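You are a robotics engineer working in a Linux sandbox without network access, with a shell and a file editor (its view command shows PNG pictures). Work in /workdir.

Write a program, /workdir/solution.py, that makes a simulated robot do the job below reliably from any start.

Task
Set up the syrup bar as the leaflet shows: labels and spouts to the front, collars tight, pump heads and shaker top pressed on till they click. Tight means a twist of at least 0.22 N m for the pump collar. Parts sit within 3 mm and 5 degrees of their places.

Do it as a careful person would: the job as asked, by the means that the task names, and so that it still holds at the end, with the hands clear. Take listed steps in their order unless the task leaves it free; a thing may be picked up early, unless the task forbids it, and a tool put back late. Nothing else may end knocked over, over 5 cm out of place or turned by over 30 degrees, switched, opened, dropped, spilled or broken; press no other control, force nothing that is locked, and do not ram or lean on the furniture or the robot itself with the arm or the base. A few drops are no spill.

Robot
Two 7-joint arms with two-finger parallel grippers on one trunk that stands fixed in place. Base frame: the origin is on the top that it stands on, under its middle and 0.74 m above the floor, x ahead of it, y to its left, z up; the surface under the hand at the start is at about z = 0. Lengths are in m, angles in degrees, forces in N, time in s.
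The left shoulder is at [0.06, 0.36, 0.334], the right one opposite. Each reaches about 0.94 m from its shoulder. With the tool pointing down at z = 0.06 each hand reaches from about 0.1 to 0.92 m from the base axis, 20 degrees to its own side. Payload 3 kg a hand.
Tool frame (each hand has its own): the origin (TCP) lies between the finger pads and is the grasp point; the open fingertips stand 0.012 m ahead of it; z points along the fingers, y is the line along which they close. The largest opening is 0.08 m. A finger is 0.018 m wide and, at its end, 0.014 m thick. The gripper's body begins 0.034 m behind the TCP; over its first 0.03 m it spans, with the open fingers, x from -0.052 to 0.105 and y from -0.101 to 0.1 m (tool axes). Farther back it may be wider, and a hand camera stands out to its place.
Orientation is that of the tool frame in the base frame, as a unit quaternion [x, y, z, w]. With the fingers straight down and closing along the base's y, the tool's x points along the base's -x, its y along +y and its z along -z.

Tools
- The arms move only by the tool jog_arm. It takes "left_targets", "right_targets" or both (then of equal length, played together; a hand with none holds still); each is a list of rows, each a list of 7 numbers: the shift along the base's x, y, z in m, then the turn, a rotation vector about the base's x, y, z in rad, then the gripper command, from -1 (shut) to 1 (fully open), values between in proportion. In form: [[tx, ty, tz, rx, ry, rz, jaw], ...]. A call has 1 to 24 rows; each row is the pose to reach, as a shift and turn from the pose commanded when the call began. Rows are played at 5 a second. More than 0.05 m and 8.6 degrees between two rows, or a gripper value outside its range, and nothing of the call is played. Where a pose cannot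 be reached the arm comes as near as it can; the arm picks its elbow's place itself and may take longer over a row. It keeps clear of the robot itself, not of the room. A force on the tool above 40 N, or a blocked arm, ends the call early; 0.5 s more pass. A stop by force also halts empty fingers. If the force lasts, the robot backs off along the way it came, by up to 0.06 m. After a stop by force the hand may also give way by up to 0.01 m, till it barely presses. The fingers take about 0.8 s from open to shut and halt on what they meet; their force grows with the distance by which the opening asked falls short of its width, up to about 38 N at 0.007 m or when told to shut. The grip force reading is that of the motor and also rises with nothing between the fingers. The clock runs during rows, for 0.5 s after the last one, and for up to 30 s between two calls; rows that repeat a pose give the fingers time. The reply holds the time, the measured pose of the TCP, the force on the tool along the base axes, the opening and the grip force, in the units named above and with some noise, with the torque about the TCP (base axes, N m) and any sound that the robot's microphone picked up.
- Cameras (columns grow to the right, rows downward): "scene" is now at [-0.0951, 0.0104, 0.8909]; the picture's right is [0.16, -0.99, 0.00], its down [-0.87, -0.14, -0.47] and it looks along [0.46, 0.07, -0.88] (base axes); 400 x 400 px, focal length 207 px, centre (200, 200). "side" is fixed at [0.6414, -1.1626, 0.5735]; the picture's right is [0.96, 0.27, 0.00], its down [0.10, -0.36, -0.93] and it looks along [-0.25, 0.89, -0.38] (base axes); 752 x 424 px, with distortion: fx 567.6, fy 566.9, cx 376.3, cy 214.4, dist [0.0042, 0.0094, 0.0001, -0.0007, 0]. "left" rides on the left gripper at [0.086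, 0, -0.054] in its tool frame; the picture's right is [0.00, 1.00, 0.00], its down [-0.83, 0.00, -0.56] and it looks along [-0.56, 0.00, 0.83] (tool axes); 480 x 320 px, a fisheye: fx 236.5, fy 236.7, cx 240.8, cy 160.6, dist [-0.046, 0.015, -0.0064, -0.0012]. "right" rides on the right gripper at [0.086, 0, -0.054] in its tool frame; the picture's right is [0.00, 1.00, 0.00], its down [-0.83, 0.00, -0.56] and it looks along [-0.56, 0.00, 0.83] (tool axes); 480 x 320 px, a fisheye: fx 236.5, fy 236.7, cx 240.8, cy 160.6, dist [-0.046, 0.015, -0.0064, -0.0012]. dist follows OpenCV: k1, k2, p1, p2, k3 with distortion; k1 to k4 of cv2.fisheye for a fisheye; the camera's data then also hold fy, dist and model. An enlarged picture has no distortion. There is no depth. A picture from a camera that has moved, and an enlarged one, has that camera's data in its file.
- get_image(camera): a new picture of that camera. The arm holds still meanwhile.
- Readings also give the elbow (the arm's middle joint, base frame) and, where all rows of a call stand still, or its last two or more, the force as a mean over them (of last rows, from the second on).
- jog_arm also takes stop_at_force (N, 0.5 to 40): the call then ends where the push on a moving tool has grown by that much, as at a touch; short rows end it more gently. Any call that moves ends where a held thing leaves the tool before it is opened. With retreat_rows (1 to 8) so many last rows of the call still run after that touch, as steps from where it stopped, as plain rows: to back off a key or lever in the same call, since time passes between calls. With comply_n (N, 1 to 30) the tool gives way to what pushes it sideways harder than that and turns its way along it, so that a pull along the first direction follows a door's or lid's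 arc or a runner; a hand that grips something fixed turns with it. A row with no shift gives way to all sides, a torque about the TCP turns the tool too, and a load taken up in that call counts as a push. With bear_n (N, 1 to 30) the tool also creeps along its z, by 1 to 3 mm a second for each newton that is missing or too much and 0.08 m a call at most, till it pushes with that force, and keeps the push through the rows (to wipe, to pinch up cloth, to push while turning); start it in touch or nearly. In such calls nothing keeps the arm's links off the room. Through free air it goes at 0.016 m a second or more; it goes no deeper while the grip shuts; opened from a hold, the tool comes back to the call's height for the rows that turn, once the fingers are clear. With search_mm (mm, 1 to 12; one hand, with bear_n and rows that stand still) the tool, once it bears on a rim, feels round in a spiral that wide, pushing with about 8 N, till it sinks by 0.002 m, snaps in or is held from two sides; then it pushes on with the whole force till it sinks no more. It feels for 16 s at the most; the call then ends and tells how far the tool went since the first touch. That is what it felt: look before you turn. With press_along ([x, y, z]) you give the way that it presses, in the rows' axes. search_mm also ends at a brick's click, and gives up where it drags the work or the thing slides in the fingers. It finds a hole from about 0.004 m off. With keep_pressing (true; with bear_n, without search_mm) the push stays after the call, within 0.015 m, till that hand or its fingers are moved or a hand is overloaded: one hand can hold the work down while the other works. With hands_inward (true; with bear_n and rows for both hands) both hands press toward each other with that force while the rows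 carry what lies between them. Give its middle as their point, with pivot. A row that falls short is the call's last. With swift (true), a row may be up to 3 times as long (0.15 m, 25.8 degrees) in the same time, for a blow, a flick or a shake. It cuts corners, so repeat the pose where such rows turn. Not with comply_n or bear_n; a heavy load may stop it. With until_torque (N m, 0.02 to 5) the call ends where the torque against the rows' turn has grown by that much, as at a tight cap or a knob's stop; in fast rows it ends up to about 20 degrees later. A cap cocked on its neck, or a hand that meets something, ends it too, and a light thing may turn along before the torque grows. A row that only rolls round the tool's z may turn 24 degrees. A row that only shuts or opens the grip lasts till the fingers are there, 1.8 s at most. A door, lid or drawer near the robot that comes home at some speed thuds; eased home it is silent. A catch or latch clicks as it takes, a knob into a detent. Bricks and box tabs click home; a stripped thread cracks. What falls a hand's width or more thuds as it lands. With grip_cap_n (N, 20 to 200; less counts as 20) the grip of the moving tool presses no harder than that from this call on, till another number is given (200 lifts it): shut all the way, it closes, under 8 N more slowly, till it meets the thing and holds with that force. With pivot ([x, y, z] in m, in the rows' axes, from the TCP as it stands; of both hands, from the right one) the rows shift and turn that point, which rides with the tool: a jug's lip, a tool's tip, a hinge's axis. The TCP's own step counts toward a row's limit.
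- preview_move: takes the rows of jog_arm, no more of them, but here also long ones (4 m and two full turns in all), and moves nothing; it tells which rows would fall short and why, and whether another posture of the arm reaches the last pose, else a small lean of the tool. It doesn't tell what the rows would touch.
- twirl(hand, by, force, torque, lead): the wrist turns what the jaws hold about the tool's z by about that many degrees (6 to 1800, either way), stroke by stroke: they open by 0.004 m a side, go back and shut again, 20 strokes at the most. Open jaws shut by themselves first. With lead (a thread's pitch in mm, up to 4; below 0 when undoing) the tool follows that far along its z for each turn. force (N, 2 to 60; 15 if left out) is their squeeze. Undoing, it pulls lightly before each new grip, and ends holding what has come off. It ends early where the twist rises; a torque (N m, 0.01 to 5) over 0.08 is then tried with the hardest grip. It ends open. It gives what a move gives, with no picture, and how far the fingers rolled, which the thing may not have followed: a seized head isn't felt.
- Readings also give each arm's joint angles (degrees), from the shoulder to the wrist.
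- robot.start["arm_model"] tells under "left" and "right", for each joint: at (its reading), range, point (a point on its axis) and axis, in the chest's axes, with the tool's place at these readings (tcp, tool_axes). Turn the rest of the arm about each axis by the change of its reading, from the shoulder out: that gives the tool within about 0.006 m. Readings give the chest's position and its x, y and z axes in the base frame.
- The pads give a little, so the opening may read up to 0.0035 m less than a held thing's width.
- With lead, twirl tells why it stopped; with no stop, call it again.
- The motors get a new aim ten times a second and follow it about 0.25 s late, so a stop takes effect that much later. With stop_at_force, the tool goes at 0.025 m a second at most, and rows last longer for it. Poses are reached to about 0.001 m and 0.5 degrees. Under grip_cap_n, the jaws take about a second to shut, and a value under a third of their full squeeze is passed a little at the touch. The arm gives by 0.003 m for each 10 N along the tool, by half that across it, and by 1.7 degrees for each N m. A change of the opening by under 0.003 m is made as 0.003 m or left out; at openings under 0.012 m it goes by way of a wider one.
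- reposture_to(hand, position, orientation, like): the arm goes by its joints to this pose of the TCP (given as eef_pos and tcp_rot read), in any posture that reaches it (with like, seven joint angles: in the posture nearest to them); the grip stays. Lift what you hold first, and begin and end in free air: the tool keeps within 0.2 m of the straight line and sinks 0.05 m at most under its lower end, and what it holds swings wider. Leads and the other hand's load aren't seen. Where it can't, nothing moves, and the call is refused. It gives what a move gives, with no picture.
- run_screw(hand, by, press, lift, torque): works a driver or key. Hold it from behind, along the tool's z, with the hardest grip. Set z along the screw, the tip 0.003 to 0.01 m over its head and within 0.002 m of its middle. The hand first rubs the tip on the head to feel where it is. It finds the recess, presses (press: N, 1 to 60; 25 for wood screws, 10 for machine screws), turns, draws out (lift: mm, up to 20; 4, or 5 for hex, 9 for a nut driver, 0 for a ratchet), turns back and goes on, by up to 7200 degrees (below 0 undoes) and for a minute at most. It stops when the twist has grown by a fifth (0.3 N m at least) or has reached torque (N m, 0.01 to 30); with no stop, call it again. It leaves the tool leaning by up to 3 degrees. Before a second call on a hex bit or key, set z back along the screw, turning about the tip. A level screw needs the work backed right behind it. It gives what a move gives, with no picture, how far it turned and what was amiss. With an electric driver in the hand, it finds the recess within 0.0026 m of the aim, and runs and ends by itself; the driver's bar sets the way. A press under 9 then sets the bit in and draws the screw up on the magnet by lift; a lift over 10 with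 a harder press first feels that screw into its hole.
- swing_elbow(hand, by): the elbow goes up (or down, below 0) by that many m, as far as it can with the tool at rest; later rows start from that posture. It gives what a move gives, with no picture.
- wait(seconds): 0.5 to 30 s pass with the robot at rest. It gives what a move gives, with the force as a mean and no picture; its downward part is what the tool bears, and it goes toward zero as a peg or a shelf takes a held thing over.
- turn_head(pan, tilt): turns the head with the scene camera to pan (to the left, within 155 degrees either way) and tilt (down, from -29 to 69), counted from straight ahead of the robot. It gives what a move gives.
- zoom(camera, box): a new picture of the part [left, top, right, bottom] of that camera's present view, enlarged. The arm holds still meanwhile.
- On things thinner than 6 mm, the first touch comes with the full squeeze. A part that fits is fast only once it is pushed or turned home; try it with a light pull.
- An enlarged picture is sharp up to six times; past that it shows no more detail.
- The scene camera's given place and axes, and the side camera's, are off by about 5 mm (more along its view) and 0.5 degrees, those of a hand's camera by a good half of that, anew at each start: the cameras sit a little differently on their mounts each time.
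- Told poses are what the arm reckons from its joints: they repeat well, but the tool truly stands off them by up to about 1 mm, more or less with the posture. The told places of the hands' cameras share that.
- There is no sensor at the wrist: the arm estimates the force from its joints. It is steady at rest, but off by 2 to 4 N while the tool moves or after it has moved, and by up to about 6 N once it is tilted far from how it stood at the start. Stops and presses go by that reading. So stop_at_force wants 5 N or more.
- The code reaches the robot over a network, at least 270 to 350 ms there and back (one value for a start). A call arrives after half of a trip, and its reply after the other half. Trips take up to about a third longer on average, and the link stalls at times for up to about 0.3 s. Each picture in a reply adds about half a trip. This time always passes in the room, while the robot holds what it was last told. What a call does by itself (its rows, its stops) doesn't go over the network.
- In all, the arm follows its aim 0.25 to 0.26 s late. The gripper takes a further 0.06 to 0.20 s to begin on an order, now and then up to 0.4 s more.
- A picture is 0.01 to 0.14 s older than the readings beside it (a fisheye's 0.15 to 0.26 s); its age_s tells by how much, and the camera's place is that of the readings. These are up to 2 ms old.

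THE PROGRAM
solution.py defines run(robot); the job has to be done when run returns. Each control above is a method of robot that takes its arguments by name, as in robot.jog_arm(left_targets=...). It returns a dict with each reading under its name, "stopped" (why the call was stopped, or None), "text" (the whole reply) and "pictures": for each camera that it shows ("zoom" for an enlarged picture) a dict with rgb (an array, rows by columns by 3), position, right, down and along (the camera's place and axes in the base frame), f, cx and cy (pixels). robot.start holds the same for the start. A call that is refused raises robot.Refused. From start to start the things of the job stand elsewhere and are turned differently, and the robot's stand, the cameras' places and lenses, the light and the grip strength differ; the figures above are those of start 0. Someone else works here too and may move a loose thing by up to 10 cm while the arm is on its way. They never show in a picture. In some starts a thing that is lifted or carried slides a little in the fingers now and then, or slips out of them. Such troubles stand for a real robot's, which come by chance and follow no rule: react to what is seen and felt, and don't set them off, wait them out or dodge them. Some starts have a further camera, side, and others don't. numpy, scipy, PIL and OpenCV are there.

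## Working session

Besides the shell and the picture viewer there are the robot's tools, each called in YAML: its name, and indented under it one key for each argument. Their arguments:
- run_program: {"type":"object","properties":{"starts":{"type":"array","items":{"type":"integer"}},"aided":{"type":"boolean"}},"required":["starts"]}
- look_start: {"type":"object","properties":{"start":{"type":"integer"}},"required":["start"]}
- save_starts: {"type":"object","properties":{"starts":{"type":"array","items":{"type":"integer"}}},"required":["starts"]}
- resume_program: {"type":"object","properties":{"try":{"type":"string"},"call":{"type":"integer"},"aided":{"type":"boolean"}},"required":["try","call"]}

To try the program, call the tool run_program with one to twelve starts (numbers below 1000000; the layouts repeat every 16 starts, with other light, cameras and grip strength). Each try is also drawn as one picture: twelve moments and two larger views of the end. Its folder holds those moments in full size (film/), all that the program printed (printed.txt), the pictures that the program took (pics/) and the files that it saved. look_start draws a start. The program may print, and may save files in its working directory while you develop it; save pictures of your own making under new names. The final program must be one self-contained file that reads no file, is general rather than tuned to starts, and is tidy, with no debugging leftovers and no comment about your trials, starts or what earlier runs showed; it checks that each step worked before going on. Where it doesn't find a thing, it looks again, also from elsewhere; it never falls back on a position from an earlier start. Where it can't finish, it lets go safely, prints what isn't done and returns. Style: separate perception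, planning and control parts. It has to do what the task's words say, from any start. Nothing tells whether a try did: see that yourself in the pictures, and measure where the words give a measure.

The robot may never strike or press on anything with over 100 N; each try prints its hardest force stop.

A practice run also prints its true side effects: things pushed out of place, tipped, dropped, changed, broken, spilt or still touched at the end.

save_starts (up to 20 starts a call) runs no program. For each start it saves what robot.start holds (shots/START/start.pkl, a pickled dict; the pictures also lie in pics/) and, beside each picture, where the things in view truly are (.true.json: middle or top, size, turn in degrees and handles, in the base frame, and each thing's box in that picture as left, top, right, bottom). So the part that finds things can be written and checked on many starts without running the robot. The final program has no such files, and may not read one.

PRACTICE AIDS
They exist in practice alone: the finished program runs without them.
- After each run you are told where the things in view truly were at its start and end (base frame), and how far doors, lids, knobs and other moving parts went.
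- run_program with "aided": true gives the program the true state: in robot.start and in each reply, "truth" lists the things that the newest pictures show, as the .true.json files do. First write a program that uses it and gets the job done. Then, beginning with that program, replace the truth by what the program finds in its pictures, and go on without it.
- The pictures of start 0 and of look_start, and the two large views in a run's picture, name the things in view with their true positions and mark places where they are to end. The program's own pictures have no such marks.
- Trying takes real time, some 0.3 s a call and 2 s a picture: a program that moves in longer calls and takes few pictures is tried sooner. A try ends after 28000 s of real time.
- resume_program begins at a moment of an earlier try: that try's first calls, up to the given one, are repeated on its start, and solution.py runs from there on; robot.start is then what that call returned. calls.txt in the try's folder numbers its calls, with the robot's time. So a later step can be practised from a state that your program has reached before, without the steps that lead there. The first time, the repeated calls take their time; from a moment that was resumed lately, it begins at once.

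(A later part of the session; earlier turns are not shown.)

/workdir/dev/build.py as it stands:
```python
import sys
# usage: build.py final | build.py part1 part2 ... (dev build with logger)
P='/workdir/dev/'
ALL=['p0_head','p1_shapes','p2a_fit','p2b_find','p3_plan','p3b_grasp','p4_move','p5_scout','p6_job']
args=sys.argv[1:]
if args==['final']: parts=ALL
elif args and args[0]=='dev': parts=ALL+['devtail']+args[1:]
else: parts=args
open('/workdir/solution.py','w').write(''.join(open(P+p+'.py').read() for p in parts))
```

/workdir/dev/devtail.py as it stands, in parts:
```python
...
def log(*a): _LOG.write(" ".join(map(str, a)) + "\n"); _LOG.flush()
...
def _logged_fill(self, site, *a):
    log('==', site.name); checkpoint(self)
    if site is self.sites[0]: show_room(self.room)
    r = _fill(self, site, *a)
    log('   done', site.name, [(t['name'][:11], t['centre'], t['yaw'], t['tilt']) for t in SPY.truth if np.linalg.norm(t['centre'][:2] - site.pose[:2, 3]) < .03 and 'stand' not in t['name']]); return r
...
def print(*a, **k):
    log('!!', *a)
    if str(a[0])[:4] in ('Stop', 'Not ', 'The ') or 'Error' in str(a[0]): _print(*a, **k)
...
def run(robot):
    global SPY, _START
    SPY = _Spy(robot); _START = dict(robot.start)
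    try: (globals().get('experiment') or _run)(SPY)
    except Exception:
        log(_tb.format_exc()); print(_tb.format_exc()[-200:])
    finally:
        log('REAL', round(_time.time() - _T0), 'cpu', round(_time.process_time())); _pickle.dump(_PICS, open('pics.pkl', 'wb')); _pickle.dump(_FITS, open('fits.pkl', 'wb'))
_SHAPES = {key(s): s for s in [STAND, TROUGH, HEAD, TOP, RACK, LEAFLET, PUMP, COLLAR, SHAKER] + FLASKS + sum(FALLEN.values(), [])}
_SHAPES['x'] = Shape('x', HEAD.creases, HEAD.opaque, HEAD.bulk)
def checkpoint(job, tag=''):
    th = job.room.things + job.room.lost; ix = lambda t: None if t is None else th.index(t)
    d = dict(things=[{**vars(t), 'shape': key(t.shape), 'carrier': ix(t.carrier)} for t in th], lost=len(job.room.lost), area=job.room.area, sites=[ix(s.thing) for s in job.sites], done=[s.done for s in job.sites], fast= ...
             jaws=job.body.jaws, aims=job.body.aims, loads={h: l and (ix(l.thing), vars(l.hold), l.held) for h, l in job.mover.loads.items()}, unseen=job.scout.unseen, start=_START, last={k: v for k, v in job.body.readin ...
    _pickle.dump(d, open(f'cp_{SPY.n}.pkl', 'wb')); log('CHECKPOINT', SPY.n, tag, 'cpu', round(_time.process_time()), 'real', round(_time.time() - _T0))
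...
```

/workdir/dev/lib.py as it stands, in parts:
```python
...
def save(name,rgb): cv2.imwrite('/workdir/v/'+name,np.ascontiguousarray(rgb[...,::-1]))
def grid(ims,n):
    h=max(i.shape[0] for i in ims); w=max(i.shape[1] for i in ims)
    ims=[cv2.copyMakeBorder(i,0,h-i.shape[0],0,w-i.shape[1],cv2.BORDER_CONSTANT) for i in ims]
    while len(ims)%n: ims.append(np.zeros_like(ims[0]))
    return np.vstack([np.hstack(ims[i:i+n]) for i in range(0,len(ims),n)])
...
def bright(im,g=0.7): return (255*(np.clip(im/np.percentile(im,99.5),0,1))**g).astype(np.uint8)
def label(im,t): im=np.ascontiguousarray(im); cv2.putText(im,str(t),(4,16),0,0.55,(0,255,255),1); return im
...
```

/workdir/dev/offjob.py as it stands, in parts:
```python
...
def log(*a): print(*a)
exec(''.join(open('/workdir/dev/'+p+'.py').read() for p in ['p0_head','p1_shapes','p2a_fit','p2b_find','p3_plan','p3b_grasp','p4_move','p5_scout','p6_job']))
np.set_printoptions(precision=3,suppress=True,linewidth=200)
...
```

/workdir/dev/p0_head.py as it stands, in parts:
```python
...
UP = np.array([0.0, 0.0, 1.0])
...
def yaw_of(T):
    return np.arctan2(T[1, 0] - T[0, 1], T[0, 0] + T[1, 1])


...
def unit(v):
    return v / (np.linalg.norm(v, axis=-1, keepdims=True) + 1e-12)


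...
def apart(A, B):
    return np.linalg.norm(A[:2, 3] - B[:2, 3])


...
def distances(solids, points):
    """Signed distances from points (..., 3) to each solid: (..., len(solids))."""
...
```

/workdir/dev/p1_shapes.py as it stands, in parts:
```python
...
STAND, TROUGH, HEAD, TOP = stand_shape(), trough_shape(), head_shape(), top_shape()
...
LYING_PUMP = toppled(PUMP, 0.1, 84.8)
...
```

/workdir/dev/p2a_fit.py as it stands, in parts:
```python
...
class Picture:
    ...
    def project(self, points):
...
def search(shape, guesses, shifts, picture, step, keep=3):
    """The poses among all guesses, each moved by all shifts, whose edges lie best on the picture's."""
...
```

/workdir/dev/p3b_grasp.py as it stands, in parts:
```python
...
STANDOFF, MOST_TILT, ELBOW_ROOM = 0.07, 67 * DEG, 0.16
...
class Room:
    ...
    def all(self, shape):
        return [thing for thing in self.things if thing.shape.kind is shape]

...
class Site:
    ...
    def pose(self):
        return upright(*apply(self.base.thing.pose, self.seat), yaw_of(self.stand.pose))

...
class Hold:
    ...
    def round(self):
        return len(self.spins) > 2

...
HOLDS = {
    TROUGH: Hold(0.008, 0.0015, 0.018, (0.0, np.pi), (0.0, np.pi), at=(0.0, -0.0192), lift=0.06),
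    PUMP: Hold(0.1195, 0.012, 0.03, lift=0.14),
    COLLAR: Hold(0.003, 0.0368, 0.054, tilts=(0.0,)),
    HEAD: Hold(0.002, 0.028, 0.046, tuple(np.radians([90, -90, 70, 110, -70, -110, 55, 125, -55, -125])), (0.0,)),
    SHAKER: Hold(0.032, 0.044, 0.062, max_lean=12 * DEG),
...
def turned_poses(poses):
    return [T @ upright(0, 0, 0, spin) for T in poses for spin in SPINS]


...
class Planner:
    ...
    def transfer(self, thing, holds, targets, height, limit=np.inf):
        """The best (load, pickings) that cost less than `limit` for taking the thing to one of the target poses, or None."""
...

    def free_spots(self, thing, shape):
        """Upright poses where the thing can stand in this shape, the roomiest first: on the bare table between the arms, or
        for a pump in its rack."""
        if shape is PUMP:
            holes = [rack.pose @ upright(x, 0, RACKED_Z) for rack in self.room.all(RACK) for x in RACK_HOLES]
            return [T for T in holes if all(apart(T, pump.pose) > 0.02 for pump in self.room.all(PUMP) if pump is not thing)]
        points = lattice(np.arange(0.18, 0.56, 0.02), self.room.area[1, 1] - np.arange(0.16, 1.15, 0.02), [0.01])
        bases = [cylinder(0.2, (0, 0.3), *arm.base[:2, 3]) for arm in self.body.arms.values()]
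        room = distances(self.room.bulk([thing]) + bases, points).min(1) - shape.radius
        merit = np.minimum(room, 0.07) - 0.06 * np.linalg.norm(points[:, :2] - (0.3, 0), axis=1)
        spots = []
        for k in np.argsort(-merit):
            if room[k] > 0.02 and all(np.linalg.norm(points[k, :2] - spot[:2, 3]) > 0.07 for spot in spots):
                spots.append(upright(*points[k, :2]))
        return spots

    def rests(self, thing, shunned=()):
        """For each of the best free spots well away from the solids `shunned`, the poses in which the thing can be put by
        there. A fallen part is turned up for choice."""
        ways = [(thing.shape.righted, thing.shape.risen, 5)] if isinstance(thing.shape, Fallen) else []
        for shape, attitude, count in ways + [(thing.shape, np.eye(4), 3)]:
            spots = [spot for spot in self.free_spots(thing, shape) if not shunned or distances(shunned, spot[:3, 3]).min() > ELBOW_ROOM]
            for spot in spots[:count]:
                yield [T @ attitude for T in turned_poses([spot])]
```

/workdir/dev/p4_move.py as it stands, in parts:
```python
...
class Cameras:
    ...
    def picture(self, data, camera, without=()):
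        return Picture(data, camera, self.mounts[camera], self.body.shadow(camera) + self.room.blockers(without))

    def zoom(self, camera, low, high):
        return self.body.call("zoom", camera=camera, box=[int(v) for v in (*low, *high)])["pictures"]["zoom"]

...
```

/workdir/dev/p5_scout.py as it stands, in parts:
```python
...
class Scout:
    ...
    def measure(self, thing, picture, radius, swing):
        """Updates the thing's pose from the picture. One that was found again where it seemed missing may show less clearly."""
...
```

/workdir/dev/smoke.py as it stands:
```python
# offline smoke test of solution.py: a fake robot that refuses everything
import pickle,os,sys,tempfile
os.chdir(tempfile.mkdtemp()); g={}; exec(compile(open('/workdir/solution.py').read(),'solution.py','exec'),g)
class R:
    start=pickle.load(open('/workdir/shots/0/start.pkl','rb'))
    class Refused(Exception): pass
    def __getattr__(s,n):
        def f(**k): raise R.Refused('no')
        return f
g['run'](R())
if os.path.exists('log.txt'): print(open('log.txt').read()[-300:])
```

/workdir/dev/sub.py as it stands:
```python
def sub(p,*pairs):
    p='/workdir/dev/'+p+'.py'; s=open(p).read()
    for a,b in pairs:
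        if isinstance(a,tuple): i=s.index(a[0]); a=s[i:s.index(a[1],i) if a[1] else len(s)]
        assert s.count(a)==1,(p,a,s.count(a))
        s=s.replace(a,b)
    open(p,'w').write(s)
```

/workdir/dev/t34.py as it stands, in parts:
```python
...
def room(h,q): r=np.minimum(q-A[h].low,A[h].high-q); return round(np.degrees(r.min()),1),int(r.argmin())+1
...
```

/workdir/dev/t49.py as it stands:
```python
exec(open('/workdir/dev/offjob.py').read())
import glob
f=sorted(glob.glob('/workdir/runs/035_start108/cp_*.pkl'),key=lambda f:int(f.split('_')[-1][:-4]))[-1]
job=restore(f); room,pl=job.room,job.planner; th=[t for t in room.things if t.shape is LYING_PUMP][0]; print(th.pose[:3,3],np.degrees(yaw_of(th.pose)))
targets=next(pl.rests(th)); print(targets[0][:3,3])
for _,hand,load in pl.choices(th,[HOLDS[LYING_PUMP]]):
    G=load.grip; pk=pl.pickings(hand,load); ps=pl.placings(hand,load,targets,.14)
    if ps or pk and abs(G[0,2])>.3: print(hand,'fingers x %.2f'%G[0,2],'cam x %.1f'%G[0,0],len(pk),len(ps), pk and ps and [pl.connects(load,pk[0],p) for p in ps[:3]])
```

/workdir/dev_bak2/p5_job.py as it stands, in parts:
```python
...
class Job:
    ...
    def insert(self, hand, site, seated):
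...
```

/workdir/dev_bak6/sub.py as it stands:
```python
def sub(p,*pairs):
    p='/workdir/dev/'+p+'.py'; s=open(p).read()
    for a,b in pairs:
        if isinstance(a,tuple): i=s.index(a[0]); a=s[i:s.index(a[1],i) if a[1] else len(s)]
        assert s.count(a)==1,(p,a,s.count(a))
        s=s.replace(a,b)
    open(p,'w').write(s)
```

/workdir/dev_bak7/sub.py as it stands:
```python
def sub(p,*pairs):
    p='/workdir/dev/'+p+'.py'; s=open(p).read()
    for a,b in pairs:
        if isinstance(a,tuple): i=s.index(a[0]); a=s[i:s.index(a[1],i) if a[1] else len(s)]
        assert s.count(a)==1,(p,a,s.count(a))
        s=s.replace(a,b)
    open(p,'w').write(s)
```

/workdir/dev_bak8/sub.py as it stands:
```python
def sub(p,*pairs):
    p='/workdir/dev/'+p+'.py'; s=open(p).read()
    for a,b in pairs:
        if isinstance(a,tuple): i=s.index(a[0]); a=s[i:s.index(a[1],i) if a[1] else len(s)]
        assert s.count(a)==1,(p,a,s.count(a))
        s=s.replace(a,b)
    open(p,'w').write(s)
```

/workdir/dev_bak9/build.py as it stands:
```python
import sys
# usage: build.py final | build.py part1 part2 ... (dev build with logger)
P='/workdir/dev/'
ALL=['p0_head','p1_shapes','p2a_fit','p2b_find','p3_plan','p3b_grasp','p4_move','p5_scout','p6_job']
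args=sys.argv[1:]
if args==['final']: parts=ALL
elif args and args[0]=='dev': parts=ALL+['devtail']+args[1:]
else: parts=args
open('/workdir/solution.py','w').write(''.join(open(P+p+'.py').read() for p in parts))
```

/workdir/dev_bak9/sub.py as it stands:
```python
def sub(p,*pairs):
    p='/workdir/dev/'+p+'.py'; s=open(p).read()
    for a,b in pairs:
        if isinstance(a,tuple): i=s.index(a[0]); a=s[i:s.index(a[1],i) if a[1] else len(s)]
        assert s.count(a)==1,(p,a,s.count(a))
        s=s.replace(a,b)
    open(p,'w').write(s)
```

```bash
cd /workdir; export OMP_NUM_THREADS=1 OPENBLAS_NUM_THREADS=1
python3 - <<'E'
exec(open('/workdir/dev/sub.py').read())
sub('p3b_grasp',
(('''        there. A fallen part is turned up for choice."""''',None),'''        there. A fallen part is turned up for choice, or else laid elsewhere with its foot away from the robot."""
        fallen = isinstance(thing.shape, Fallen)
        for spot in self.free_spots(thing, thing.shape.righted, shunned)[:5] if fallen else ():
            yield [T @ thing.shape.risen for T in turned_poses([spot])]
        for spot in [spot for spot in self.free_spots(thing, thing.shape, shunned) if not fallen or apart(spot, thing.pose) > 0.04][:3]:
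            yield [T for T in turned_poses([spot]) if not fallen or T[:3, 0] @ unit(spot[:3, 3]) > 0.6]
'''),
('''    def free_spots(self, thing, shape):
        """Upright poses where the thing can stand in this shape, the roomiest first: on the bare table between the arms, or
        for a pump in its rack."""''','''    def free_spots(self, thing, shape, shunned):
        """Upright poses where the thing can stand in this shape, the roomiest first: for a pump in its rack, else on the
        bare table between the arms and well away from the solids `shunned`."""'''),
('''        return spots
''','''        return [spot for spot in spots if not shunned or distances(shunned, spot[:3, 3]).min() > ELBOW_ROOM]
'''),
('''        """For each of the best free spots well away from the solids `shunned`, the poses in which the thing can be put by
        there. A fallen part is turned up for choice, or else laid elsewhere with its foot away from the robot."""''',
'''        """For each of the best free spots, the poses in which the thing can be put by there. A fallen part is turned up
        for choice, or else laid elsewhere with its foot away from the robot."""'''))
E
cat >> dev/t49.py <<'E'
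R=list(pl.rests(th)); print([len(r) for r in R]); home=th.pose
for r in R[1:]:
    th.pose=home; plan=pl.transfer(th,[HOLDS[LYING_PUMP]],r,.14); print('spot',r[0][:2,3],bool(plan),end=' ')
    for T in r:
        th.pose=T; print(round(np.degrees(yaw_of(T))),bool(pl.transfer(th,[HOLDS[LYING_PUMP]],R[0],.14)),end='; ')
    print()
E
sed -i '/^for _,hand,load/,/^    if ps or/d' dev/t49.py; timeout 550 python3 dev/t49.py
```

```text
[0.454 0.235 0.   ] -116.78929600552425
[ 0.503 -0.456  0.104]
[12, 4, 3, 4]
spot [0.54  0.212] True 0 True; 30 True; 60 True; -30 True; 
spot [0.5   0.292] True 0 True; 30 True; 60 True; 
spot [0.46  0.352] True 0 True; 30 True; 60 True; 90 True; 
```

```bash
cd /workdir; ls runs/032_start98 | grep -v cp_; tail -5 runs/032_start98/log.txt | cut -c1-200; tail -c 600 runs/032_start98/printed.txt; ls dev | tr '\n' ' '
```

```text
calls.txt
film
film.png
fits.pkl
log.txt
pics
pics.pkl
printed.txt
solution.py
   #626 measure pump head 0.78 217 moved [-1.3 -1.1 -0.1] -0.3 
   done head of the mint flask [('mint syrup ', [0.422, 0.071, 0.084], -89.0, 0), ('pump', [0.422, 0.07, 0.113], -32.0, 0)]
#627 reposture_to  l  t 1675.3 p [0.3893, 0.206, 0.8424] F [-0.2, 1.8, 0.4] T [-0.23, -0.03, -0.06] w 0.0643 0.1 q [22.5, -9.7, 1.8, 49.5, 0.6, 120.3, -0.3] dq 2 
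!! The syrup bar is set up.
REAL 1458 cpu 369
The syrup bar is set up.
base_x.py build.py devtail.py fitlib.py kin.py kin0.py kin1.py lf lg lib.py lx off.py offjob.py ov.py ov2.py p0_head.py p1_shapes.py p2a_fit.py p2b_find.py p3_plan.py p3b_grasp.py p4_move.py p5_scout.py p6_job.py regress.py show.py smoke.py sub.py t1.py t10.py t11.py t12.py t12b.py t13.py t14.py t15.py t16.py t17.py t18.py t19.py t1b.py t2.py t20.py t21.py t22.py t23.py t24.py t25.py t26.py t27.py t28.py t29.py t3.py t30.py t31.py t32.py t33.py t34.py t35.py t36.py t37.py t38.py t39.py t3b.py t4.py t40.py t41.py t42.py t43.py t44.py t45.py t46.py t47.py t48.py t49.py t5.py t6.py t7.py t8.py t8b.py t9.py t_dbg.py t_reach.py x1.py x10.py x11.py x12.py x13.py x2.py x3.py x_data.py x_survey.py 
```

```bash
cd /workdir; export OMP_NUM_THREADS=1 OPENBLAS_NUM_THREADS=1
python3 - <<'E'
exec(open('/workdir/dev/sub.py').read())
sub('devtail',
('''    log('==', site.name); checkpoint(self)
''','''    global JOB; JOB = self
    log('==', site.name); checkpoint(self)
'''),
('''    try: (globals().get('experiment') or _run)(SPY)
''','''    try:
        (globals().get('experiment') or _run)(SPY)
        if 'JOB' in globals():
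            uv = JOB.scout.cameras.picture(SPY.get_image(camera='scene')['pictures']['scene'], 'scene').project(JOB.room.all(STAND)[0].pose[:3, 3] + .1 * UP)
            cv2.imwrite('end.png', JOB.scout.cameras.zoom('scene', uv - 52, uv + 52)['rgb'][..., ::-1]); _pickle.dump(SPY.truth, open('end.pkl', 'wb'))
'''))
E
cat > dev/chk.py <<'E'
# chk.py RUNPREFIX : verdict per start, and v/a.png with the end views
import sys,glob,re,pickle,os,collections; sys.path.insert(0,'/workdir/dev')
from lib import *
ims=[]
for d in sorted(glob.glob(f'/workdir/runs/{sys.argv[1]}_start*'),key=lambda d:int(d.split('start')[1])):
    L=open(d+'/log.txt').read().split('\n'); s=d.split('start')[1]; out=[]
    if os.path.exists(d+'/end.png'): ims.append(label(bright(cv2.imread(d+'/end.png')[...,::-1].copy()),s))
    tr=pickle.load(open(d+'/end.pkl','rb')) if os.path.exists(d+'/end.pkl') else []
    st=[t for t in tr if t['name']=='syrup stand']; worst=[0,0]
    for t in tr if st else []:
        a=np.radians(st[0]['yaw']); R=np.array([[np.cos(a),np.sin(a)],[-np.sin(a),np.cos(a)]]); p=np.r_[R@(np.array(t['centre'][:2])-st[0]['centre'][:2]),t['centre'][2]]*1000
        n=t['name']; X=np.array([-152,-76,0,76]); fl=[k for k,f in enumerate(('cake','choc','rasp','mint')) if n.startswith(f)]; x=X[fl[0]] if fl else X[np.abs(X-p[0]).argmin()]
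        want={'drip trough':(-38,-33.5,26),'pump':(x,25.5,113),'pump collar':(x,25.5,147),'pump head':(x,5,190.5),'sprinkle shaker':(152,25.5,50),'shaker top':(152,25.5,82)}.get(n,(x,25.5,83.5) if fl else None)
        if want is None: continue
        e=np.linalg.norm(p-want); y=abs((t['yaw']-st[0]['yaw']+180)%360-180) if fl or n=='pump head' else abs((t['yaw']-st[0]['yaw']+90)%180-90) if 'trough' in n else 0
        worst=[max(worst[0],e),max(worst[1],y)]
        if e>2.7 or y>3.5 or t['tilt']>2: out.append(f"OFF {n} {(p-want).round(1)} {y:.0f}deg tilt {t['tilt']}")
    snaps=sum('snap' in l or 'click' in l for l in L if l.startswith('#')); tight=sum('torque asked for' in l for l in L)
    tt=[float(m[1]) for l in L for m in [re.search(r' t (\d+\.\d) p',l)] if m]
    c=collections.Counter(l[3:] for l in L if l.startswith('!!'))
    bad=[f"#{m[1]} {m[2].split(' 0.')[0][-14:]} {max(np.abs(e)):.1f}" for l in L for m in [re.search(r'#(\d+) (in hand|measure.*?) \d.*?ERR \[(.*?)\]',l)] if m for e in [np.array(m[3].split(),float)] if np.abs(e).max()>4]
    print(s,f'{tt[-1]:.0f}s worst {worst[0]:.1f}mm {worst[1]:.0f}deg snaps {snaps} tight {tight}','thuds',sum('thud' in l for l in L),'spiral',sum('search_mm' in l for l in L),'|','; '.join(k+(f' x{v}' if v>1 else '') for k,v in c.items())[:600],*out,'| bad fits' if bad else '',*bad[:5])
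save('a.png',grid(ims,4))
E
python3 dev/build.py dev; python3 dev/smoke.py | tail -3; cp -r dev dev_bak10
```

```text
pump of the mint flask, collar of the cake batter flask, collar of the chocolate flask, collar of the raspberry flask, collar of the mint flask, head of the cake batter flask, head of the chocolate flask, head of the raspberry flask, head of the mint flask, sprinkle shaker, shaker top.
REAL 0 cpu 1
```

run_program:
  starts: [144,145,146,147,148,149,150,151,152,153,154,155]
  aided: true

```text
start 144: the program ran to its end; ended at 1468 s after 604 calls; force stops 0; side effects: none; picture: runs/036_start144/film.png
truly, at the start (base frame, m): syrup stand middle [0.432, 0.036, 0.022], turned -90.0 degrees; drip trough middle [0.323, 0.049, 0.01], turned -90.0 degrees; cake batter syrup flask middle [0.605, 0.294, 0.068], turned 87.0 degrees; pump middle [0.488, -0.254, 0.084], turned -92.0 degrees; chocolate syrup flask middle [0.335, 0.304, 0.068], turned 155.0 degrees; pump middle [0.486, -0.306, 0.084], turned -92.0 degrees; raspberry syrup flask middle [0.313, 0.541, 0.068], turned 54.0 degrees; pump middle [0.485, -0.358, 0.084], turned -92.0 degrees; mint syrup flask middle [0.101, 0.201, 0.068], turned -18.0 degrees; pump middle [0.483, -0.41, 0.084], turned -92.0 degrees; sprinkle shaker middle [0.418, 0.443, 0.034], turned -180.0 degrees; pump collar middle [0.208, -0.178, 0.009], turned -122.0 degrees; pump head middle [0.353, -0.217, 0.011], turned -10.0 degrees; pump collar middle [0.258, -0.303, 0.009], turned -68.0 degrees; pump head middle [0.384, -0.378, 0.011], turned 140.0 degrees; pump collar middle [0.179, -0.299, 0.009], turned -75.0 degrees
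truly, at the end (base frame, m): syrup stand middle [0.432, 0.036, 0.022], turned -90.0 degrees; drip trough middle [0.399, 0.074, 0.026], turned -90.0 degrees; cake batter syrup flask middle [0.459, 0.188, 0.084], turned -90.0 degrees; pump middle [0.459, 0.188, 0.113], turned -30.0 degrees; chocolate syrup flask middle [0.458, 0.111, 0.084], turned -89.0 degrees; pump middle [0.458, 0.111, 0.113], turned -29.0 degrees; raspberry syrup flask middle [0.457, 0.036, 0.084], turned -89.0 degrees; pump middle [0.456, 0.036, 0.113], turned -60.0 degrees; mint syrup flask middle [0.458, -0.04, 0.084], turned -90.0 degrees; pump middle [0.458, -0.041, 0.113], turned -61.0 degrees; sprinkle shaker middle [0.456, -0.116, 0.05], turned 0.0 degrees; pump collar middle [0.459, 0.188, 0.147], turned -43.0 degrees; pump head middle [0.436, 0.036, 0.191], turned -90.0 degrees; pump collar middle [0.458, 0.111, 0.147], turned -15.0 degrees; pump head middle [0.437, -0.04, 0.191], turned -91.0 degrees; pump collar middle [0.457, 0.036, 0.147], turned 5.0 degrees
The syrup bar is set up.

start 145: the program ran to its end; ended at 1552 s after 624 calls; force stops 0; side effects: none; picture: runs/036_start145/film.png
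truly, at the start (base frame, m): syrup stand middle [0.387, -0.157, 0.022], turned -89.0 degrees; drip trough middle [0.269, -0.099, 0.01], turned -87.0 degrees; cake batter syrup flask middle [0.112, 0.227, 0.068], turned -179.0 degrees; pump middle [0.536, -0.434, 0.084], turned -119.0 degrees; chocolate syrup flask middle [0.483, 0.3, 0.068], turned 24.0 degrees; pump middle [0.511, -0.48, 0.084], turned -119.0 degrees; raspberry syrup flask middle [0.478, 0.111, 0.068], turned -178.0 degrees; pump middle [0.486, -0.525, 0.084], turned -119.0 degrees; mint syrup flask middle [0.19, -0.003, 0.068], turned -14.0 degrees; pump middle [0.461, -0.571, 0.084], turned -119.0 degrees; sprinkle shaker middle [0.235, 0.3, 0.034], turned 130.0 degrees; pump collar middle [0.19, -0.337, 0.009], turned -99.0 degrees; pump head middle [0.335, -0.4, 0.011], turned 70.0 degrees; pump collar middle [0.241, -0.42, 0.009], turned -69.0 degrees; pump head middle [0.365, -0.509, 0.011], turned 27.0 degrees; pump collar middle [0.169, -0.524, 0.009], turned 147.0 degrees
truly, at the end (base frame, m): syrup stand middle [0.387, -0.157, 0.022], turned -89.0 degrees; drip trough middle [0.354, -0.119, 0.026], turned -89.0 degrees; cake batter syrup flask middle [0.41, -0.004, 0.084], turned -87.0 degrees; pump middle [0.41, -0.004, 0.113], turned -87.0 degrees; chocolate syrup flask middle [0.412, -0.079, 0.084], turned -88.0 degrees; pump middle [0.411, -0.079, 0.113], turned -60.0 degrees; raspberry syrup flask middle [0.414, -0.156, 0.084], turned -88.0 degrees; pump middle [0.414, -0.156, 0.113], turned -60.0 degrees; mint syrup flask middle [0.415, -0.232, 0.084], turned -88.0 degrees; pump middle [0.415, -0.231, 0.113], turned -86.0 degrees; sprinkle shaker middle [0.416, -0.308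, 0.05], turned 101.0 degrees; pump collar middle [0.412, -0.079, 0.147], turned -139.0 degrees; pump head middle [0.391, -0.079, 0.191], turned -90.0 degrees; pump collar middle [0.414, -0.156, 0.147], turned 19.0 degrees; pump head middle [0.393, -0.156, 0.191], turned -89.0 degrees; pump collar middle [0.415, -0.232, 0.147], turned 172.0 degrees
The syrup bar is set up.

start 146: the program ran to its end; ended at 1459 s after 568 calls; force stops 0; side effects: none; picture: runs/036_start146/film.png
truly, at the start (base frame, m): syrup stand middle [0.397, 0.147, 0.022], turned -90.0 degrees; drip trough middle [0.231, 0.184, 0.01], turned -83.0 degrees; cake batter syrup flask middle [0.55, 0.5, 0.068], turned 56.0 degrees; pump middle [0.496, -0.153, 0.084], turned -100.0 degrees; chocolate syrup flask middle [0.218, 0.638, 0.068], turned -21.0 degrees; pump middle [0.487, -0.204, 0.084], turned -100.0 degrees; raspberry syrup flask middle [0.457, 0.556, 0.068], turned 134.0 degrees; pump middle [0.479, -0.255, 0.084], turned -100.0 degrees; mint syrup flask middle [0.384, 0.417, 0.068], turned 37.0 degrees; pump middle [0.47, -0.307, 0.084], turned -100.0 degrees; sprinkle shaker middle [0.335, 0.574, 0.034], turned -115.0 degrees; pump collar middle [0.198, -0.012, 0.009], turned -179.0 degrees; pump head middle [0.364, -0.109, 0.011], turned 97.0 degrees; pump collar middle [0.185, -0.143, 0.009], turned -108.0 degrees; pump head middle [0.366, -0.196, 0.011], turned -7.0 degrees; pump collar middle [0.26, -0.16, 0.009], turned -89.0 degrees
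truly, at the end (base frame, m): syrup stand middle [0.397, 0.147, 0.022], turned -90.0 degrees; drip trough middle [0.363, 0.186, 0.026], turned -90.0 degrees; cake batter syrup flask middle [0.421, 0.3, 0.084], turned -89.0 degrees; pump middle [0.421, 0.299, 0.113], turned -118.0 degrees; chocolate syrup flask middle [0.422, 0.224, 0.084], turned -88.0 degrees; pump middle [0.422, 0.224, 0.113], turned -89.0 degrees; raspberry syrup flask middle [0.422, 0.148, 0.084], turned -90.0 degrees; pump middle [0.422, 0.147, 0.113], turned -59.0 degrees; mint syrup flask middle [0.423, 0.071, 0.084], turned -88.0 degrees; pump middle [0.422, 0.071, 0.113], turned -28.0 degrees; sprinkle shaker middle [0.422, -0.005, 0.05], turned -175.0 degrees; pump collar middle [0.421, 0.3, 0.147], turned -130.0 degrees; pump head middle [0.401, 0.223, 0.191], turned -89.0 degrees; pump collar middle [0.422, 0.148, 0.147], turned -62.0 degrees; pump head middle [0.401, 0.147, 0.191], turned -89.0 degrees; pump collar middle [0.422, 0.224, 0.147], turned 21.0 degrees
The syrup bar is set up.

start 147: the program ran to its end; ended at 1500 s after 601 calls; force stops 0; side effects: none; picture: runs/036_start147/film.png
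truly, at the start (base frame, m): syrup stand middle [0.392, -0.154, 0.022], turned 90.0 degrees; drip trough middle [0.24, -0.112, 0.01], turned -93.0 degrees; cake batter syrup flask middle [0.362, 0.198, 0.068], turned -29.0 degrees; pump middle [0.49, -0.406, 0.084], turned -95.0 degrees; chocolate syrup flask middle [0.118, -0.083, 0.068], turned 83.0 degrees; pump middle [0.486, -0.458, 0.084], turned -95.0 degrees; raspberry syrup flask middle [0.466, 0.236, 0.068], turned 20.0 degrees; pump middle [0.481, -0.51, 0.084], turned -95.0 degrees; mint syrup flask middle [0.133, 0.005, 0.068], turned 171.0 degrees; pump middle [0.477, -0.562, 0.084], turned -95.0 degrees; sprinkle shaker middle [0.366, 0.34, 0.034], turned -82.0 degrees; pump collar middle [0.28, -0.384, 0.009], turned -101.0 degrees; pump head middle [0.403, -0.448, 0.011], turned -7.0 degrees; pump collar middle [0.188, -0.458, 0.009], turned -57.0 degrees; pump head middle [0.333, -0.483, 0.011], turned -121.0 degrees; pump collar middle [0.208, -0.534, 0.009], turned -98.0 degrees
truly, at the end (base frame, m): syrup stand middle [0.392, -0.154, 0.022], turned 90.0 degrees; drip trough middle [0.426, -0.191, 0.026], turned -89.0 degrees; cake batter syrup flask middle [0.368, -0.306, 0.084], turned 92.0 degrees; pump middle [0.368, -0.306, 0.113], turned -89.0 degrees; chocolate syrup flask middle [0.368, -0.23, 0.084], turned 92.0 degrees; pump middle [0.368, -0.23, 0.113], turned -57.0 degrees; raspberry syrup flask middle [0.366, -0.154, 0.084], turned 92.0 degrees; pump middle [0.366, -0.154, 0.113], turned -59.0 degrees; mint syrup flask middle [0.365, -0.079, 0.084], turned 91.0 degrees; pump middle [0.365, -0.079, 0.113], turned -28.0 degrees; sprinkle shaker middle [0.365, -0.003, 0.05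], turned 156.0 degrees; pump collar middle [0.368, -0.306, 0.147], turned -78.0 degrees; pump head middle [0.386, -0.079, 0.191], turned 90.0 degrees; pump collar middle [0.366, -0.154, 0.147], turned 84.0 degrees; pump head middle [0.388, -0.306, 0.191], turned 90.0 degrees; pump collar middle [0.365, -0.079, 0.147], turned 44.0 degrees
The syrup bar is set up.

start 148: the program ran to its end; ended at 1406 s after 585 calls; force stops 0; side effects: none; picture: runs/036_start148/film.png
truly, at the start (base frame, m): syrup stand middle [0.435, -0.06, 0.022], turned -92.0 degrees; drip trough middle [0.296, -0.017, 0.01], turned -93.0 degrees; cake batter syrup flask middle [0.456, 0.334, 0.068], turned 88.0 degrees; pump middle [0.469, -0.329, 0.084], turned -96.0 degrees; chocolate syrup flask middle [0.494, 0.224, 0.068], turned -153.0 degrees; pump middle [0.463, -0.381, 0.084], turned -96.0 degrees; raspberry syrup flask middle [0.5, 0.438, 0.068], turned -49.0 degrees; pump middle [0.458, -0.433, 0.084], turned -96.0 degrees; mint syrup flask middle [0.343, 0.293, 0.068], turned 107.0 degrees; pump middle [0.453, -0.484, 0.084], turned -96.0 degrees; sprinkle shaker middle [0.327, 0.408, 0.034], turned -61.0 degrees; pump collar middle [0.185, -0.288, 0.009], turned -116.0 degrees; pump head middle [0.351, -0.298, 0.011], turned 111.0 degrees; pump collar middle [0.248, -0.316, 0.009], turned -99.0 degrees; pump head middle [0.355, -0.383, 0.011], turned 33.0 degrees; pump collar middle [0.206, -0.429, 0.009], turned -69.0 degrees
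truly, at the end (base frame, m): syrup stand middle [0.435, -0.06, 0.022], turned -92.0 degrees; drip trough middle [0.403, -0.02, 0.026], turned -92.0 degrees; cake batter syrup flask middle [0.465, 0.092, 0.084], turned -93.0 degrees; pump middle [0.465, 0.092, 0.113], turned -34.0 degrees; chocolate syrup flask middle [0.462, 0.015, 0.084], turned -92.0 degrees; pump middle [0.462, 0.015, 0.113], turned -32.0 degrees; raspberry syrup flask middle [0.46, -0.061, 0.084], turned -90.0 degrees; pump middle [0.461, -0.061, 0.113], turned -60.0 degrees; mint syrup flask middle [0.459, -0.137, 0.084], turned -91.0 degrees; pump middle [0.459, -0.137, 0.113], turned -61.0 degrees; sprinkle shaker middle [0.455, -0.213, 0.05], turned -94.0 degrees; pump collar middle [0.462, 0.015, 0.147], turned -71.0 degrees; pump head middle [0.44, -0.061, 0.191], turned -92.0 degrees; pump collar middle [0.465, 0.092, 0.147], turned -24.0 degrees; pump head middle [0.438, -0.137, 0.191], turned -92.0 degrees; pump collar middle [0.46, -0.061, 0.147], turned -173.0 degrees
The syrup bar is set up.

start 149: the program ran to its end; ended at 212 s after 90 calls; force stops 0; side effects: none; picture: runs/036_start149/film.png
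truly, at the start (base frame, m): syrup stand middle [0.38, -0.05, 0.022], turned -89.0 degrees; drip trough middle [0.508, 0.027, 0.01], turned -99.0 degrees; cake batter syrup flask middle [0.436, 0.244, 0.068], turned -175.0 degrees; pump middle [0.482, -0.354, 0.084], turned -105.0 degrees; chocolate syrup flask middle [0.506, 0.471, 0.068], turned 173.0 degrees; pump middle [0.468, -0.405, 0.084], turned -105.0 degrees; raspberry syrup flask middle [0.498, 0.348, 0.068], turned -135.0 degrees; pump middle [0.455, -0.455, 0.084], turned -105.0 degrees; mint syrup flask middle [0.208, 0.011, 0.068], turned 123.0 degrees; pump middle [0.442, -0.505, 0.084], turned -105.0 degrees; sprinkle shaker middle [0.23, 0.412, 0.034], turned -48.0 degrees; pump collar middle [0.168, -0.248, 0.009], turned 109.0 degrees; pump head middle [0.328, -0.306, 0.011], turned -11.0 degrees; pump collar middle [0.227, -0.219, 0.009], turned -91.0 degrees; pump head middle [0.349, -0.401, 0.011], turned -20.0 degrees; pump collar middle [0.232, -0.449, 0.009], turned -94.0 degrees
truly, at the end (base frame, m): syrup stand middle [0.378, -0.049, 0.022], turned -89.0 degrees; drip trough middle [0.349, 0.018, 0.032], turned -89.0 degrees; cake batter syrup flask middle [0.436, 0.244, 0.068], turned -175.0 degrees; pump middle [0.482, -0.354, 0.084], turned -105.0 degrees; chocolate syrup flask middle [0.506, 0.471, 0.068], turned 173.0 degrees; pump middle [0.468, -0.405, 0.084], turned -105.0 degrees; raspberry syrup flask middle [0.498, 0.348, 0.068], turned -135.0 degrees; pump middle [0.455, -0.455, 0.084], turned -105.0 degrees; mint syrup flask middle [0.206, 0.015, 0.068], turned 126.0 degrees; pump middle [0.442, -0.505, 0.084], turned -105.0 degrees; sprinkle shaker middle [0.23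, 0.412, 0.034], turned -48.0 degrees; pump collar middle [0.168, -0.248, 0.009], turned 109.0 degrees; pump head middle [0.328, -0.306, 0.011], turned -11.0 degrees; pump collar middle [0.227, -0.219, 0.009], turned -91.0 degrees; pump head middle [0.349, -0.401, 0.011], turned -20.0 degrees; pump collar middle [0.232, -0.449, 0.009], turned -94.0 degrees
Stopped: the drip trough could not be fitted.
Not done, or not confirmed: drip trough, cake batter flask, chocolate flask, raspberry flask, mint flask, pump of the cake batter flask, pump of the chocolate flask, pump of the raspberry flask, pump of the mint flask, collar of the cake batter flask, collar of the chocolate flask, collar of the raspberry flask, collar of the mint flask, head of the cake batter flask, head of the chocolate flask, head of the raspberry flask, head of the mint flask, sprinkle shaker, shaker top.

start 150: the program ran to its end; ended at 1561 s after 656 calls; force stops 0; side effects: none; picture: runs/036_start150/film.png
truly, at the start (base frame, m): syrup stand middle [0.367, -0.011, 0.022], turned -87.0 degrees; drip trough middle [0.174, -0.002, 0.01], turned 54.0 degrees; cake batter syrup flask middle [0.355, 0.255, 0.068], turned -160.0 degrees; pump middle [0.416, -0.355, 0.084], turned -62.0 degrees; chocolate syrup flask middle [0.583, 0.41, 0.068], turned -24.0 degrees; pump middle [0.441, -0.401, 0.084], turned -62.0 degrees; raspberry syrup flask middle [0.489, 0.021, 0.068], turned 53.0 degrees; pump middle [0.465, -0.447, 0.084], turned -62.0 degrees; mint syrup flask middle [0.513, 0.26, 0.068], turned -8.0 degrees; pump middle [0.49, -0.493, 0.084], turned -62.0 degrees; sprinkle shaker middle [0.346, 0.335, 0.034], turned -76.0 degrees; pump collar middle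 [0.136, -0.214, 0.009], turned 123.0 degrees; pump head middle [0.311, -0.269, 0.011], turned -3.0 degrees; pump collar middle [0.223, -0.34, 0.009], turned -136.0 degrees; pump head middle [0.328, -0.381, 0.011], turned -6.0 degrees; pump collar middle [0.227, -0.413, 0.009], turned -62.0 degrees
truly, at the end (base frame, m): syrup stand middle [0.367, -0.011, 0.022], turned -87.0 degrees; drip trough middle [0.332, 0.026, 0.026], turned 93.0 degrees; cake batter syrup flask middle [0.385, 0.142, 0.084], turned -86.0 degrees; pump middle [0.385, 0.142, 0.113], turned -147.0 degrees; chocolate syrup flask middle [0.388, 0.067, 0.084], turned -86.0 degrees; pump middle [0.388, 0.067, 0.113], turned -28.0 degrees; raspberry syrup flask middle [0.393, -0.009, 0.084], turned -87.0 degrees; pump middle [0.393, -0.009, 0.113], turned -27.0 degrees; mint syrup flask middle [0.396, -0.085, 0.084], turned -86.0 degrees; pump middle [0.396, -0.085, 0.113], turned 3.0 degrees; sprinkle shaker middle [0.399, -0.161, 0.05], turned -131.0 degrees; pump collar middle [0.385, 0.142, 0.147], turned 54.0 degrees; pump head middle [0.373, -0.01, 0.191], turned -87.0 degrees; pump collar middle [0.388, 0.067, 0.147], turned -25.0 degrees; pump head middle [0.376, -0.086, 0.191], turned -87.0 degrees; pump collar middle [0.396, -0.085, 0.147], turned -110.0 degrees
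The syrup bar is set up.

start 151: the program ran to its end; ended at 1502 s after 544 calls; force stops 0; side effects: none; picture: runs/036_start151/film.png
truly, at the start (base frame, m): syrup stand middle [0.39, 0.16, 0.022], turned -90.0 degrees; drip trough middle [0.18, 0.229, 0.01], turned -89.0 degrees; cake batter syrup flask middle [0.506, 0.184, 0.068], turned -155.0 degrees; pump middle [0.43, -0.135, 0.084], turned -58.0 degrees; chocolate syrup flask middle [0.274, 0.189, 0.068], turned -130.0 degrees; pump middle [0.457, -0.179, 0.084], turned -58.0 degrees; raspberry syrup flask middle [0.332, 0.419, 0.068], turned -6.0 degrees; pump middle [0.485, -0.223, 0.084], turned -58.0 degrees; mint syrup flask middle [0.193, 0.654, 0.068], turned -87.0 degrees; pump middle [0.512, -0.267, 0.084], turned -58.0 degrees; sprinkle shaker middle [0.368, 0.597, 0.034], turned -129.0 degrees; pump collar middle [0.233, -0.081, 0.009], turned -65.0 degrees; pump head middle [0.336, -0.086, 0.011], turned 5.0 degrees; pump collar middle [0.152, -0.124, 0.009], turned -118.0 degrees; pump head middle [0.322, -0.19, 0.011], turned -19.0 degrees; pump collar middle [0.196, -0.208, 0.009], turned -69.0 degrees
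truly, at the end (base frame, m): syrup stand middle [0.39, 0.16, 0.022], turned -90.0 degrees; drip trough middle [0.356, 0.197, 0.026], turned -90.0 degrees; cake batter syrup flask middle [0.415, 0.312, 0.084], turned -89.0 degrees; pump middle [0.415, 0.312, 0.113], turned -60.0 degrees; chocolate syrup flask middle [0.416, 0.236, 0.084], turned -91.0 degrees; pump middle [0.415, 0.236, 0.113], turned -61.0 degrees; raspberry syrup flask middle [0.416, 0.16, 0.084], turned -89.0 degrees; pump middle [0.416, 0.16, 0.113], turned -30.0 degrees; mint syrup flask middle [0.415, 0.085, 0.084], turned -90.0 degrees; pump middle [0.416, 0.085, 0.113], turned -31.0 degrees; sprinkle shaker middle [0.414, 0.007, 0.05], turned 79.0 degrees; pump collar middle [0.415, 0.312, 0.147], turned 45.0 degrees; pump head middle [0.395, 0.236, 0.191], turned -90.0 degrees; pump collar middle [0.416, 0.236, 0.147], turned -41.0 degrees; pump head middle [0.395, 0.16, 0.191], turned -90.0 degrees; pump collar middle [0.416, 0.16, 0.147], turned -48.0 degrees
The syrup bar is set up.

start 152: the program ran to its end; ended at 1331 s after 509 calls; force stops 0; side effects: none; picture: runs/036_start152/film.png
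truly, at the start (base frame, m): syrup stand middle [0.414, 0.186, 0.022], turned -88.0 degrees; drip trough middle [0.205, 0.177, 0.01], turned 53.0 degrees; cake batter syrup flask middle [0.176, 0.468, 0.068], turned -122.0 degrees; pump middle [0.433, -0.099, 0.084], turned -93.0 degrees; chocolate syrup flask middle [0.356, 0.484, 0.068], turned -156.0 degrees; pump middle [0.431, -0.151, 0.084], turned -93.0 degrees; raspberry syrup flask middle [0.63, 0.452, 0.068], turned 32.0 degrees; pump middle [0.428, -0.203, 0.084], turned -93.0 degrees; mint syrup flask middle [0.528, 0.452, 0.068], turned 110.0 degrees; pump middle [0.426, -0.255, 0.084], turned -93.0 degrees; sprinkle shaker middle [0.375, 0.628, 0.034], turned -87.0 degrees; pump collar middle [0.151, -0.005, 0.009], turned -55.0 degrees; pump head middle [0.347, -0.102, 0.011], turned 13.0 degrees; pump collar middle [0.185, -0.084, 0.009], turned -36.0 degrees; pump head middle [0.345, -0.194, 0.011], turned -9.0 degrees; pump collar middle [0.137, -0.208, 0.009], turned -126.0 degrees
truly, at the end (base frame, m): syrup stand middle [0.414, 0.186, 0.022], turned -88.0 degrees; drip trough middle [0.379, 0.223, 0.026], turned -88.0 degrees; cake batter syrup flask middle [0.435, 0.34, 0.084], turned -88.0 degrees; pump middle [0.435, 0.34, 0.113], turned -87.0 degrees; chocolate syrup flask middle [0.437, 0.263, 0.084], turned -89.0 degrees; pump middle [0.437, 0.262, 0.113], turned -27.0 degrees; raspberry syrup flask middle [0.44, 0.187, 0.084], turned -87.0 degrees; pump middle [0.44, 0.188, 0.113], turned -57.0 degrees; mint syrup flask middle [0.443, 0.11, 0.084], turned -88.0 degrees; pump middle [0.443, 0.111, 0.113], turned -57.0 degrees; sprinkle shaker middle [0.446, 0.035, 0.05], turned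 95.0 degrees; pump collar middle [0.435, 0.34, 0.147], turned 57.0 degrees; pump head middle [0.419, 0.186, 0.191], turned -86.0 degrees; pump collar middle [0.437, 0.263, 0.147], turned 75.0 degrees; pump head middle [0.423, 0.11, 0.191], turned -88.0 degrees; pump collar middle [0.443, 0.11, 0.147], turned -74.0 degrees
The syrup bar is set up.

start 153: the program ran to its end; ended at 1626 s after 671 calls; force stops 0; side effects: none; picture: runs/036_start153/film.png
truly, at the start (base frame, m): syrup stand middle [0.422, -0.047, 0.022], turned -95.0 degrees; drip trough middle [0.189, 0.004, 0.01], turned -136.0 degrees; cake batter syrup flask middle [0.187, 0.348, 0.068], turned -8.0 degrees; pump middle [0.48, -0.364, 0.084], turned -116.0 degrees; chocolate syrup flask middle [0.507, 0.201, 0.068], turned 85.0 degrees; pump middle [0.458, -0.41, 0.084], turned -116.0 degrees; raspberry syrup flask middle [0.485, 0.35, 0.068], turned 156.0 degrees; pump middle [0.435, -0.457, 0.084], turned -116.0 degrees; mint syrup flask middle [0.395, 0.287, 0.068], turned 138.0 degrees; pump middle [0.413, -0.504, 0.084], turned -116.0 degrees; sprinkle shaker middle [0.379, 0.421, 0.034], turned 52.0 degrees; pump collar middle [0.145, -0.218, 0.009], turned 96.0 degrees; pump head middle [0.333, -0.298, 0.011], turned 4.0 degrees; pump collar middle [0.192, -0.291, 0.009], turned -72.0 degrees; pump head middle [0.336, -0.402, 0.011], turned 2.0 degrees; pump collar middle [0.234, -0.404, 0.009], turned -103.0 degrees
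truly, at the end (base frame, m): syrup stand middle [0.422, -0.047, 0.022], turned -95.0 degrees; drip trough middle [0.392, -0.006, 0.026], turned -95.0 degrees; cake batter syrup flask middle [0.46, 0.103, 0.084], turned -95.0 degrees; pump middle [0.46, 0.102, 0.113], turned -95.0 degrees; chocolate syrup flask middle [0.454, 0.027, 0.084], turned -94.0 degrees; pump middle [0.454, 0.027, 0.113], turned -58.0 degrees; raspberry syrup flask middle [0.447, -0.05, 0.084], turned -96.0 degrees; pump middle [0.447, -0.05, 0.113], turned -64.0 degrees; mint syrup flask middle [0.441, -0.124, 0.084], turned -94.0 degrees; pump middle [0.441, -0.124, 0.113], turned -74.0 degrees; sprinkle shaker middle [0.434, -0.201, 0.05], turned -22.0 degrees; pump collar middle [0.46, 0.103, 0.147], turned 168.0 degrees; pump head middle [0.427, -0.048, 0.191], turned -95.0 degrees; pump collar middle [0.447, -0.05, 0.147], turned -176.0 degrees; pump head middle [0.42, -0.123, 0.191], turned -94.0 degrees; pump collar middle [0.441, -0.124, 0.147], turned -149.0 degrees
The syrup bar is set up.

start 154: the program ran to its end; ended at 1727 s after 630 calls; force stops 0; side effects: none; picture: runs/036_start154/film.png
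truly, at the start (base frame, m): syrup stand middle [0.458, 0.037, 0.022], turned -92.0 degrees; drip trough middle [0.259, 0.094, 0.01], turned -105.0 degrees; cake batter syrup flask middle [0.512, 0.362, 0.068], turned 174.0 degrees; pump middle [0.532, -0.245, 0.084], turned -119.0 degrees; chocolate syrup flask middle [0.079, 0.177, 0.068], turned -5.0 degrees; pump middle [0.507, -0.29, 0.084], turned -119.0 degrees; raspberry syrup flask middle [0.231, 0.532, 0.068], turned -90.0 degrees; pump middle [0.482, -0.336, 0.084], turned -119.0 degrees; mint syrup flask middle [0.416, 0.416, 0.068], turned -146.0 degrees; pump middle [0.456, -0.381, 0.084], turned -119.0 degrees; sprinkle shaker middle [0.447, 0.499, 0.034], turned 43.0 degrees; pump collar middle [0.25, -0.192, 0.009], turned -105.0 degrees; pump head middle [0.335, -0.135, 0.011], turned -3.0 degrees; pump collar middle [0.16, -0.136, 0.009], turned -84.0 degrees; pump head middle [0.33, -0.265, 0.011], turned 8.0 degrees; pump collar middle [0.121, -0.248, 0.009], turned 109.0 degrees
truly, at the end (base frame, m): syrup stand middle [0.458, 0.037, 0.022], turned -92.0 degrees; drip trough middle [0.427, 0.078, 0.026], turned -92.0 degrees; cake batter syrup flask middle [0.49, 0.188, 0.084], turned -94.0 degrees; pump middle [0.489, 0.189, 0.113], turned -94.0 degrees; chocolate syrup flask middle [0.487, 0.113, 0.084], turned -92.0 degrees; pump middle [0.486, 0.113, 0.113], turned -92.0 degrees; raspberry syrup flask middle [0.484, 0.035, 0.084], turned -92.0 degrees; pump middle [0.484, 0.036, 0.113], turned -93.0 degrees; mint syrup flask middle [0.481, -0.04, 0.084], turned -92.0 degrees; pump middle [0.481, -0.04, 0.113], turned -64.0 degrees; sprinkle shaker middle [0.477, -0.116, 0.05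], turned -169.0 degrees; pump collar middle [0.49, 0.188, 0.147], turned -30.0 degrees; pump head middle [0.466, 0.114, 0.191], turned -93.0 degrees; pump collar middle [0.487, 0.113, 0.147], turned 23.0 degrees; pump head middle [0.463, 0.036, 0.191], turned -92.0 degrees; pump collar middle [0.481, -0.04, 0.147], turned 33.0 degrees
The syrup bar is set up.

start 155: the program ran to its end; ended at 1387 s after 564 calls; force stops 0; side effects: none; picture: runs/036_start155/film.png
truly, at the start (base frame, m): syrup stand middle [0.397, -0.128, 0.022], turned -90.0 degrees; drip trough middle [0.213, -0.107, 0.01], turned -85.0 degrees; cake batter syrup flask middle [0.448, 0.121, 0.068], turned 172.0 degrees; pump middle [0.47, -0.422, 0.084], turned -88.0 degrees; chocolate syrup flask middle [0.498, 0.208, 0.068], turned -7.0 degrees; pump middle [0.473, -0.474, 0.084], turned -88.0 degrees; raspberry syrup flask middle [0.044, 0.152, 0.068], turned 91.0 degrees; pump middle [0.475, -0.526, 0.084], turned -88.0 degrees; mint syrup flask middle [0.122, -0.082, 0.068], turned 25.0 degrees; pump middle [0.477, -0.578, 0.084], turned -88.0 degrees; sprinkle shaker middle [0.337, 0.173, 0.034], turned -111.0 degrees; pump collar middle [0.217, -0.366, 0.009], turned -93.0 degrees; pump head middle [0.381, -0.379, 0.011], turned -10.0 degrees; pump collar middle [0.316, -0.378, 0.009], turned -162.0 degrees; pump head middle [0.328, -0.512, 0.011], turned 85.0 degrees; pump collar middle [0.226, -0.482, 0.009], turned -87.0 degrees
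truly, at the end (base frame, m): syrup stand middle [0.397, -0.128, 0.022], turned -90.0 degrees; drip trough middle [0.364, -0.089, 0.026], turned -90.0 degrees; cake batter syrup flask middle [0.424, 0.025, 0.084], turned -90.0 degrees; pump middle [0.424, 0.025, 0.113], turned -31.0 degrees; chocolate syrup flask middle [0.424, -0.053, 0.084], turned -90.0 degrees; pump middle [0.424, -0.053, 0.113], turned -28.0 degrees; raspberry syrup flask middle [0.423, -0.128, 0.084], turned -89.0 degrees; pump middle [0.423, -0.128, 0.113], turned -32.0 degrees; mint syrup flask middle [0.423, -0.204, 0.084], turned -89.0 degrees; pump middle [0.422, -0.205, 0.113], turned -29.0 degrees; sprinkle shaker middle [0.423, -0.28, 0.05], turned -173.0 degrees; pump collar middle [0.423, -0.128, 0.147], turned -138.0 degrees; pump head middle [0.403, -0.053, 0.191], turned -90.0 degrees; pump collar middle [0.424, 0.025, 0.147], turned -175.0 degrees; pump head middle [0.402, -0.128, 0.191], turned -91.0 degrees; pump collar middle [0.423, -0.204, 0.147], turned 20.0 degrees
The syrup bar is set up.
```

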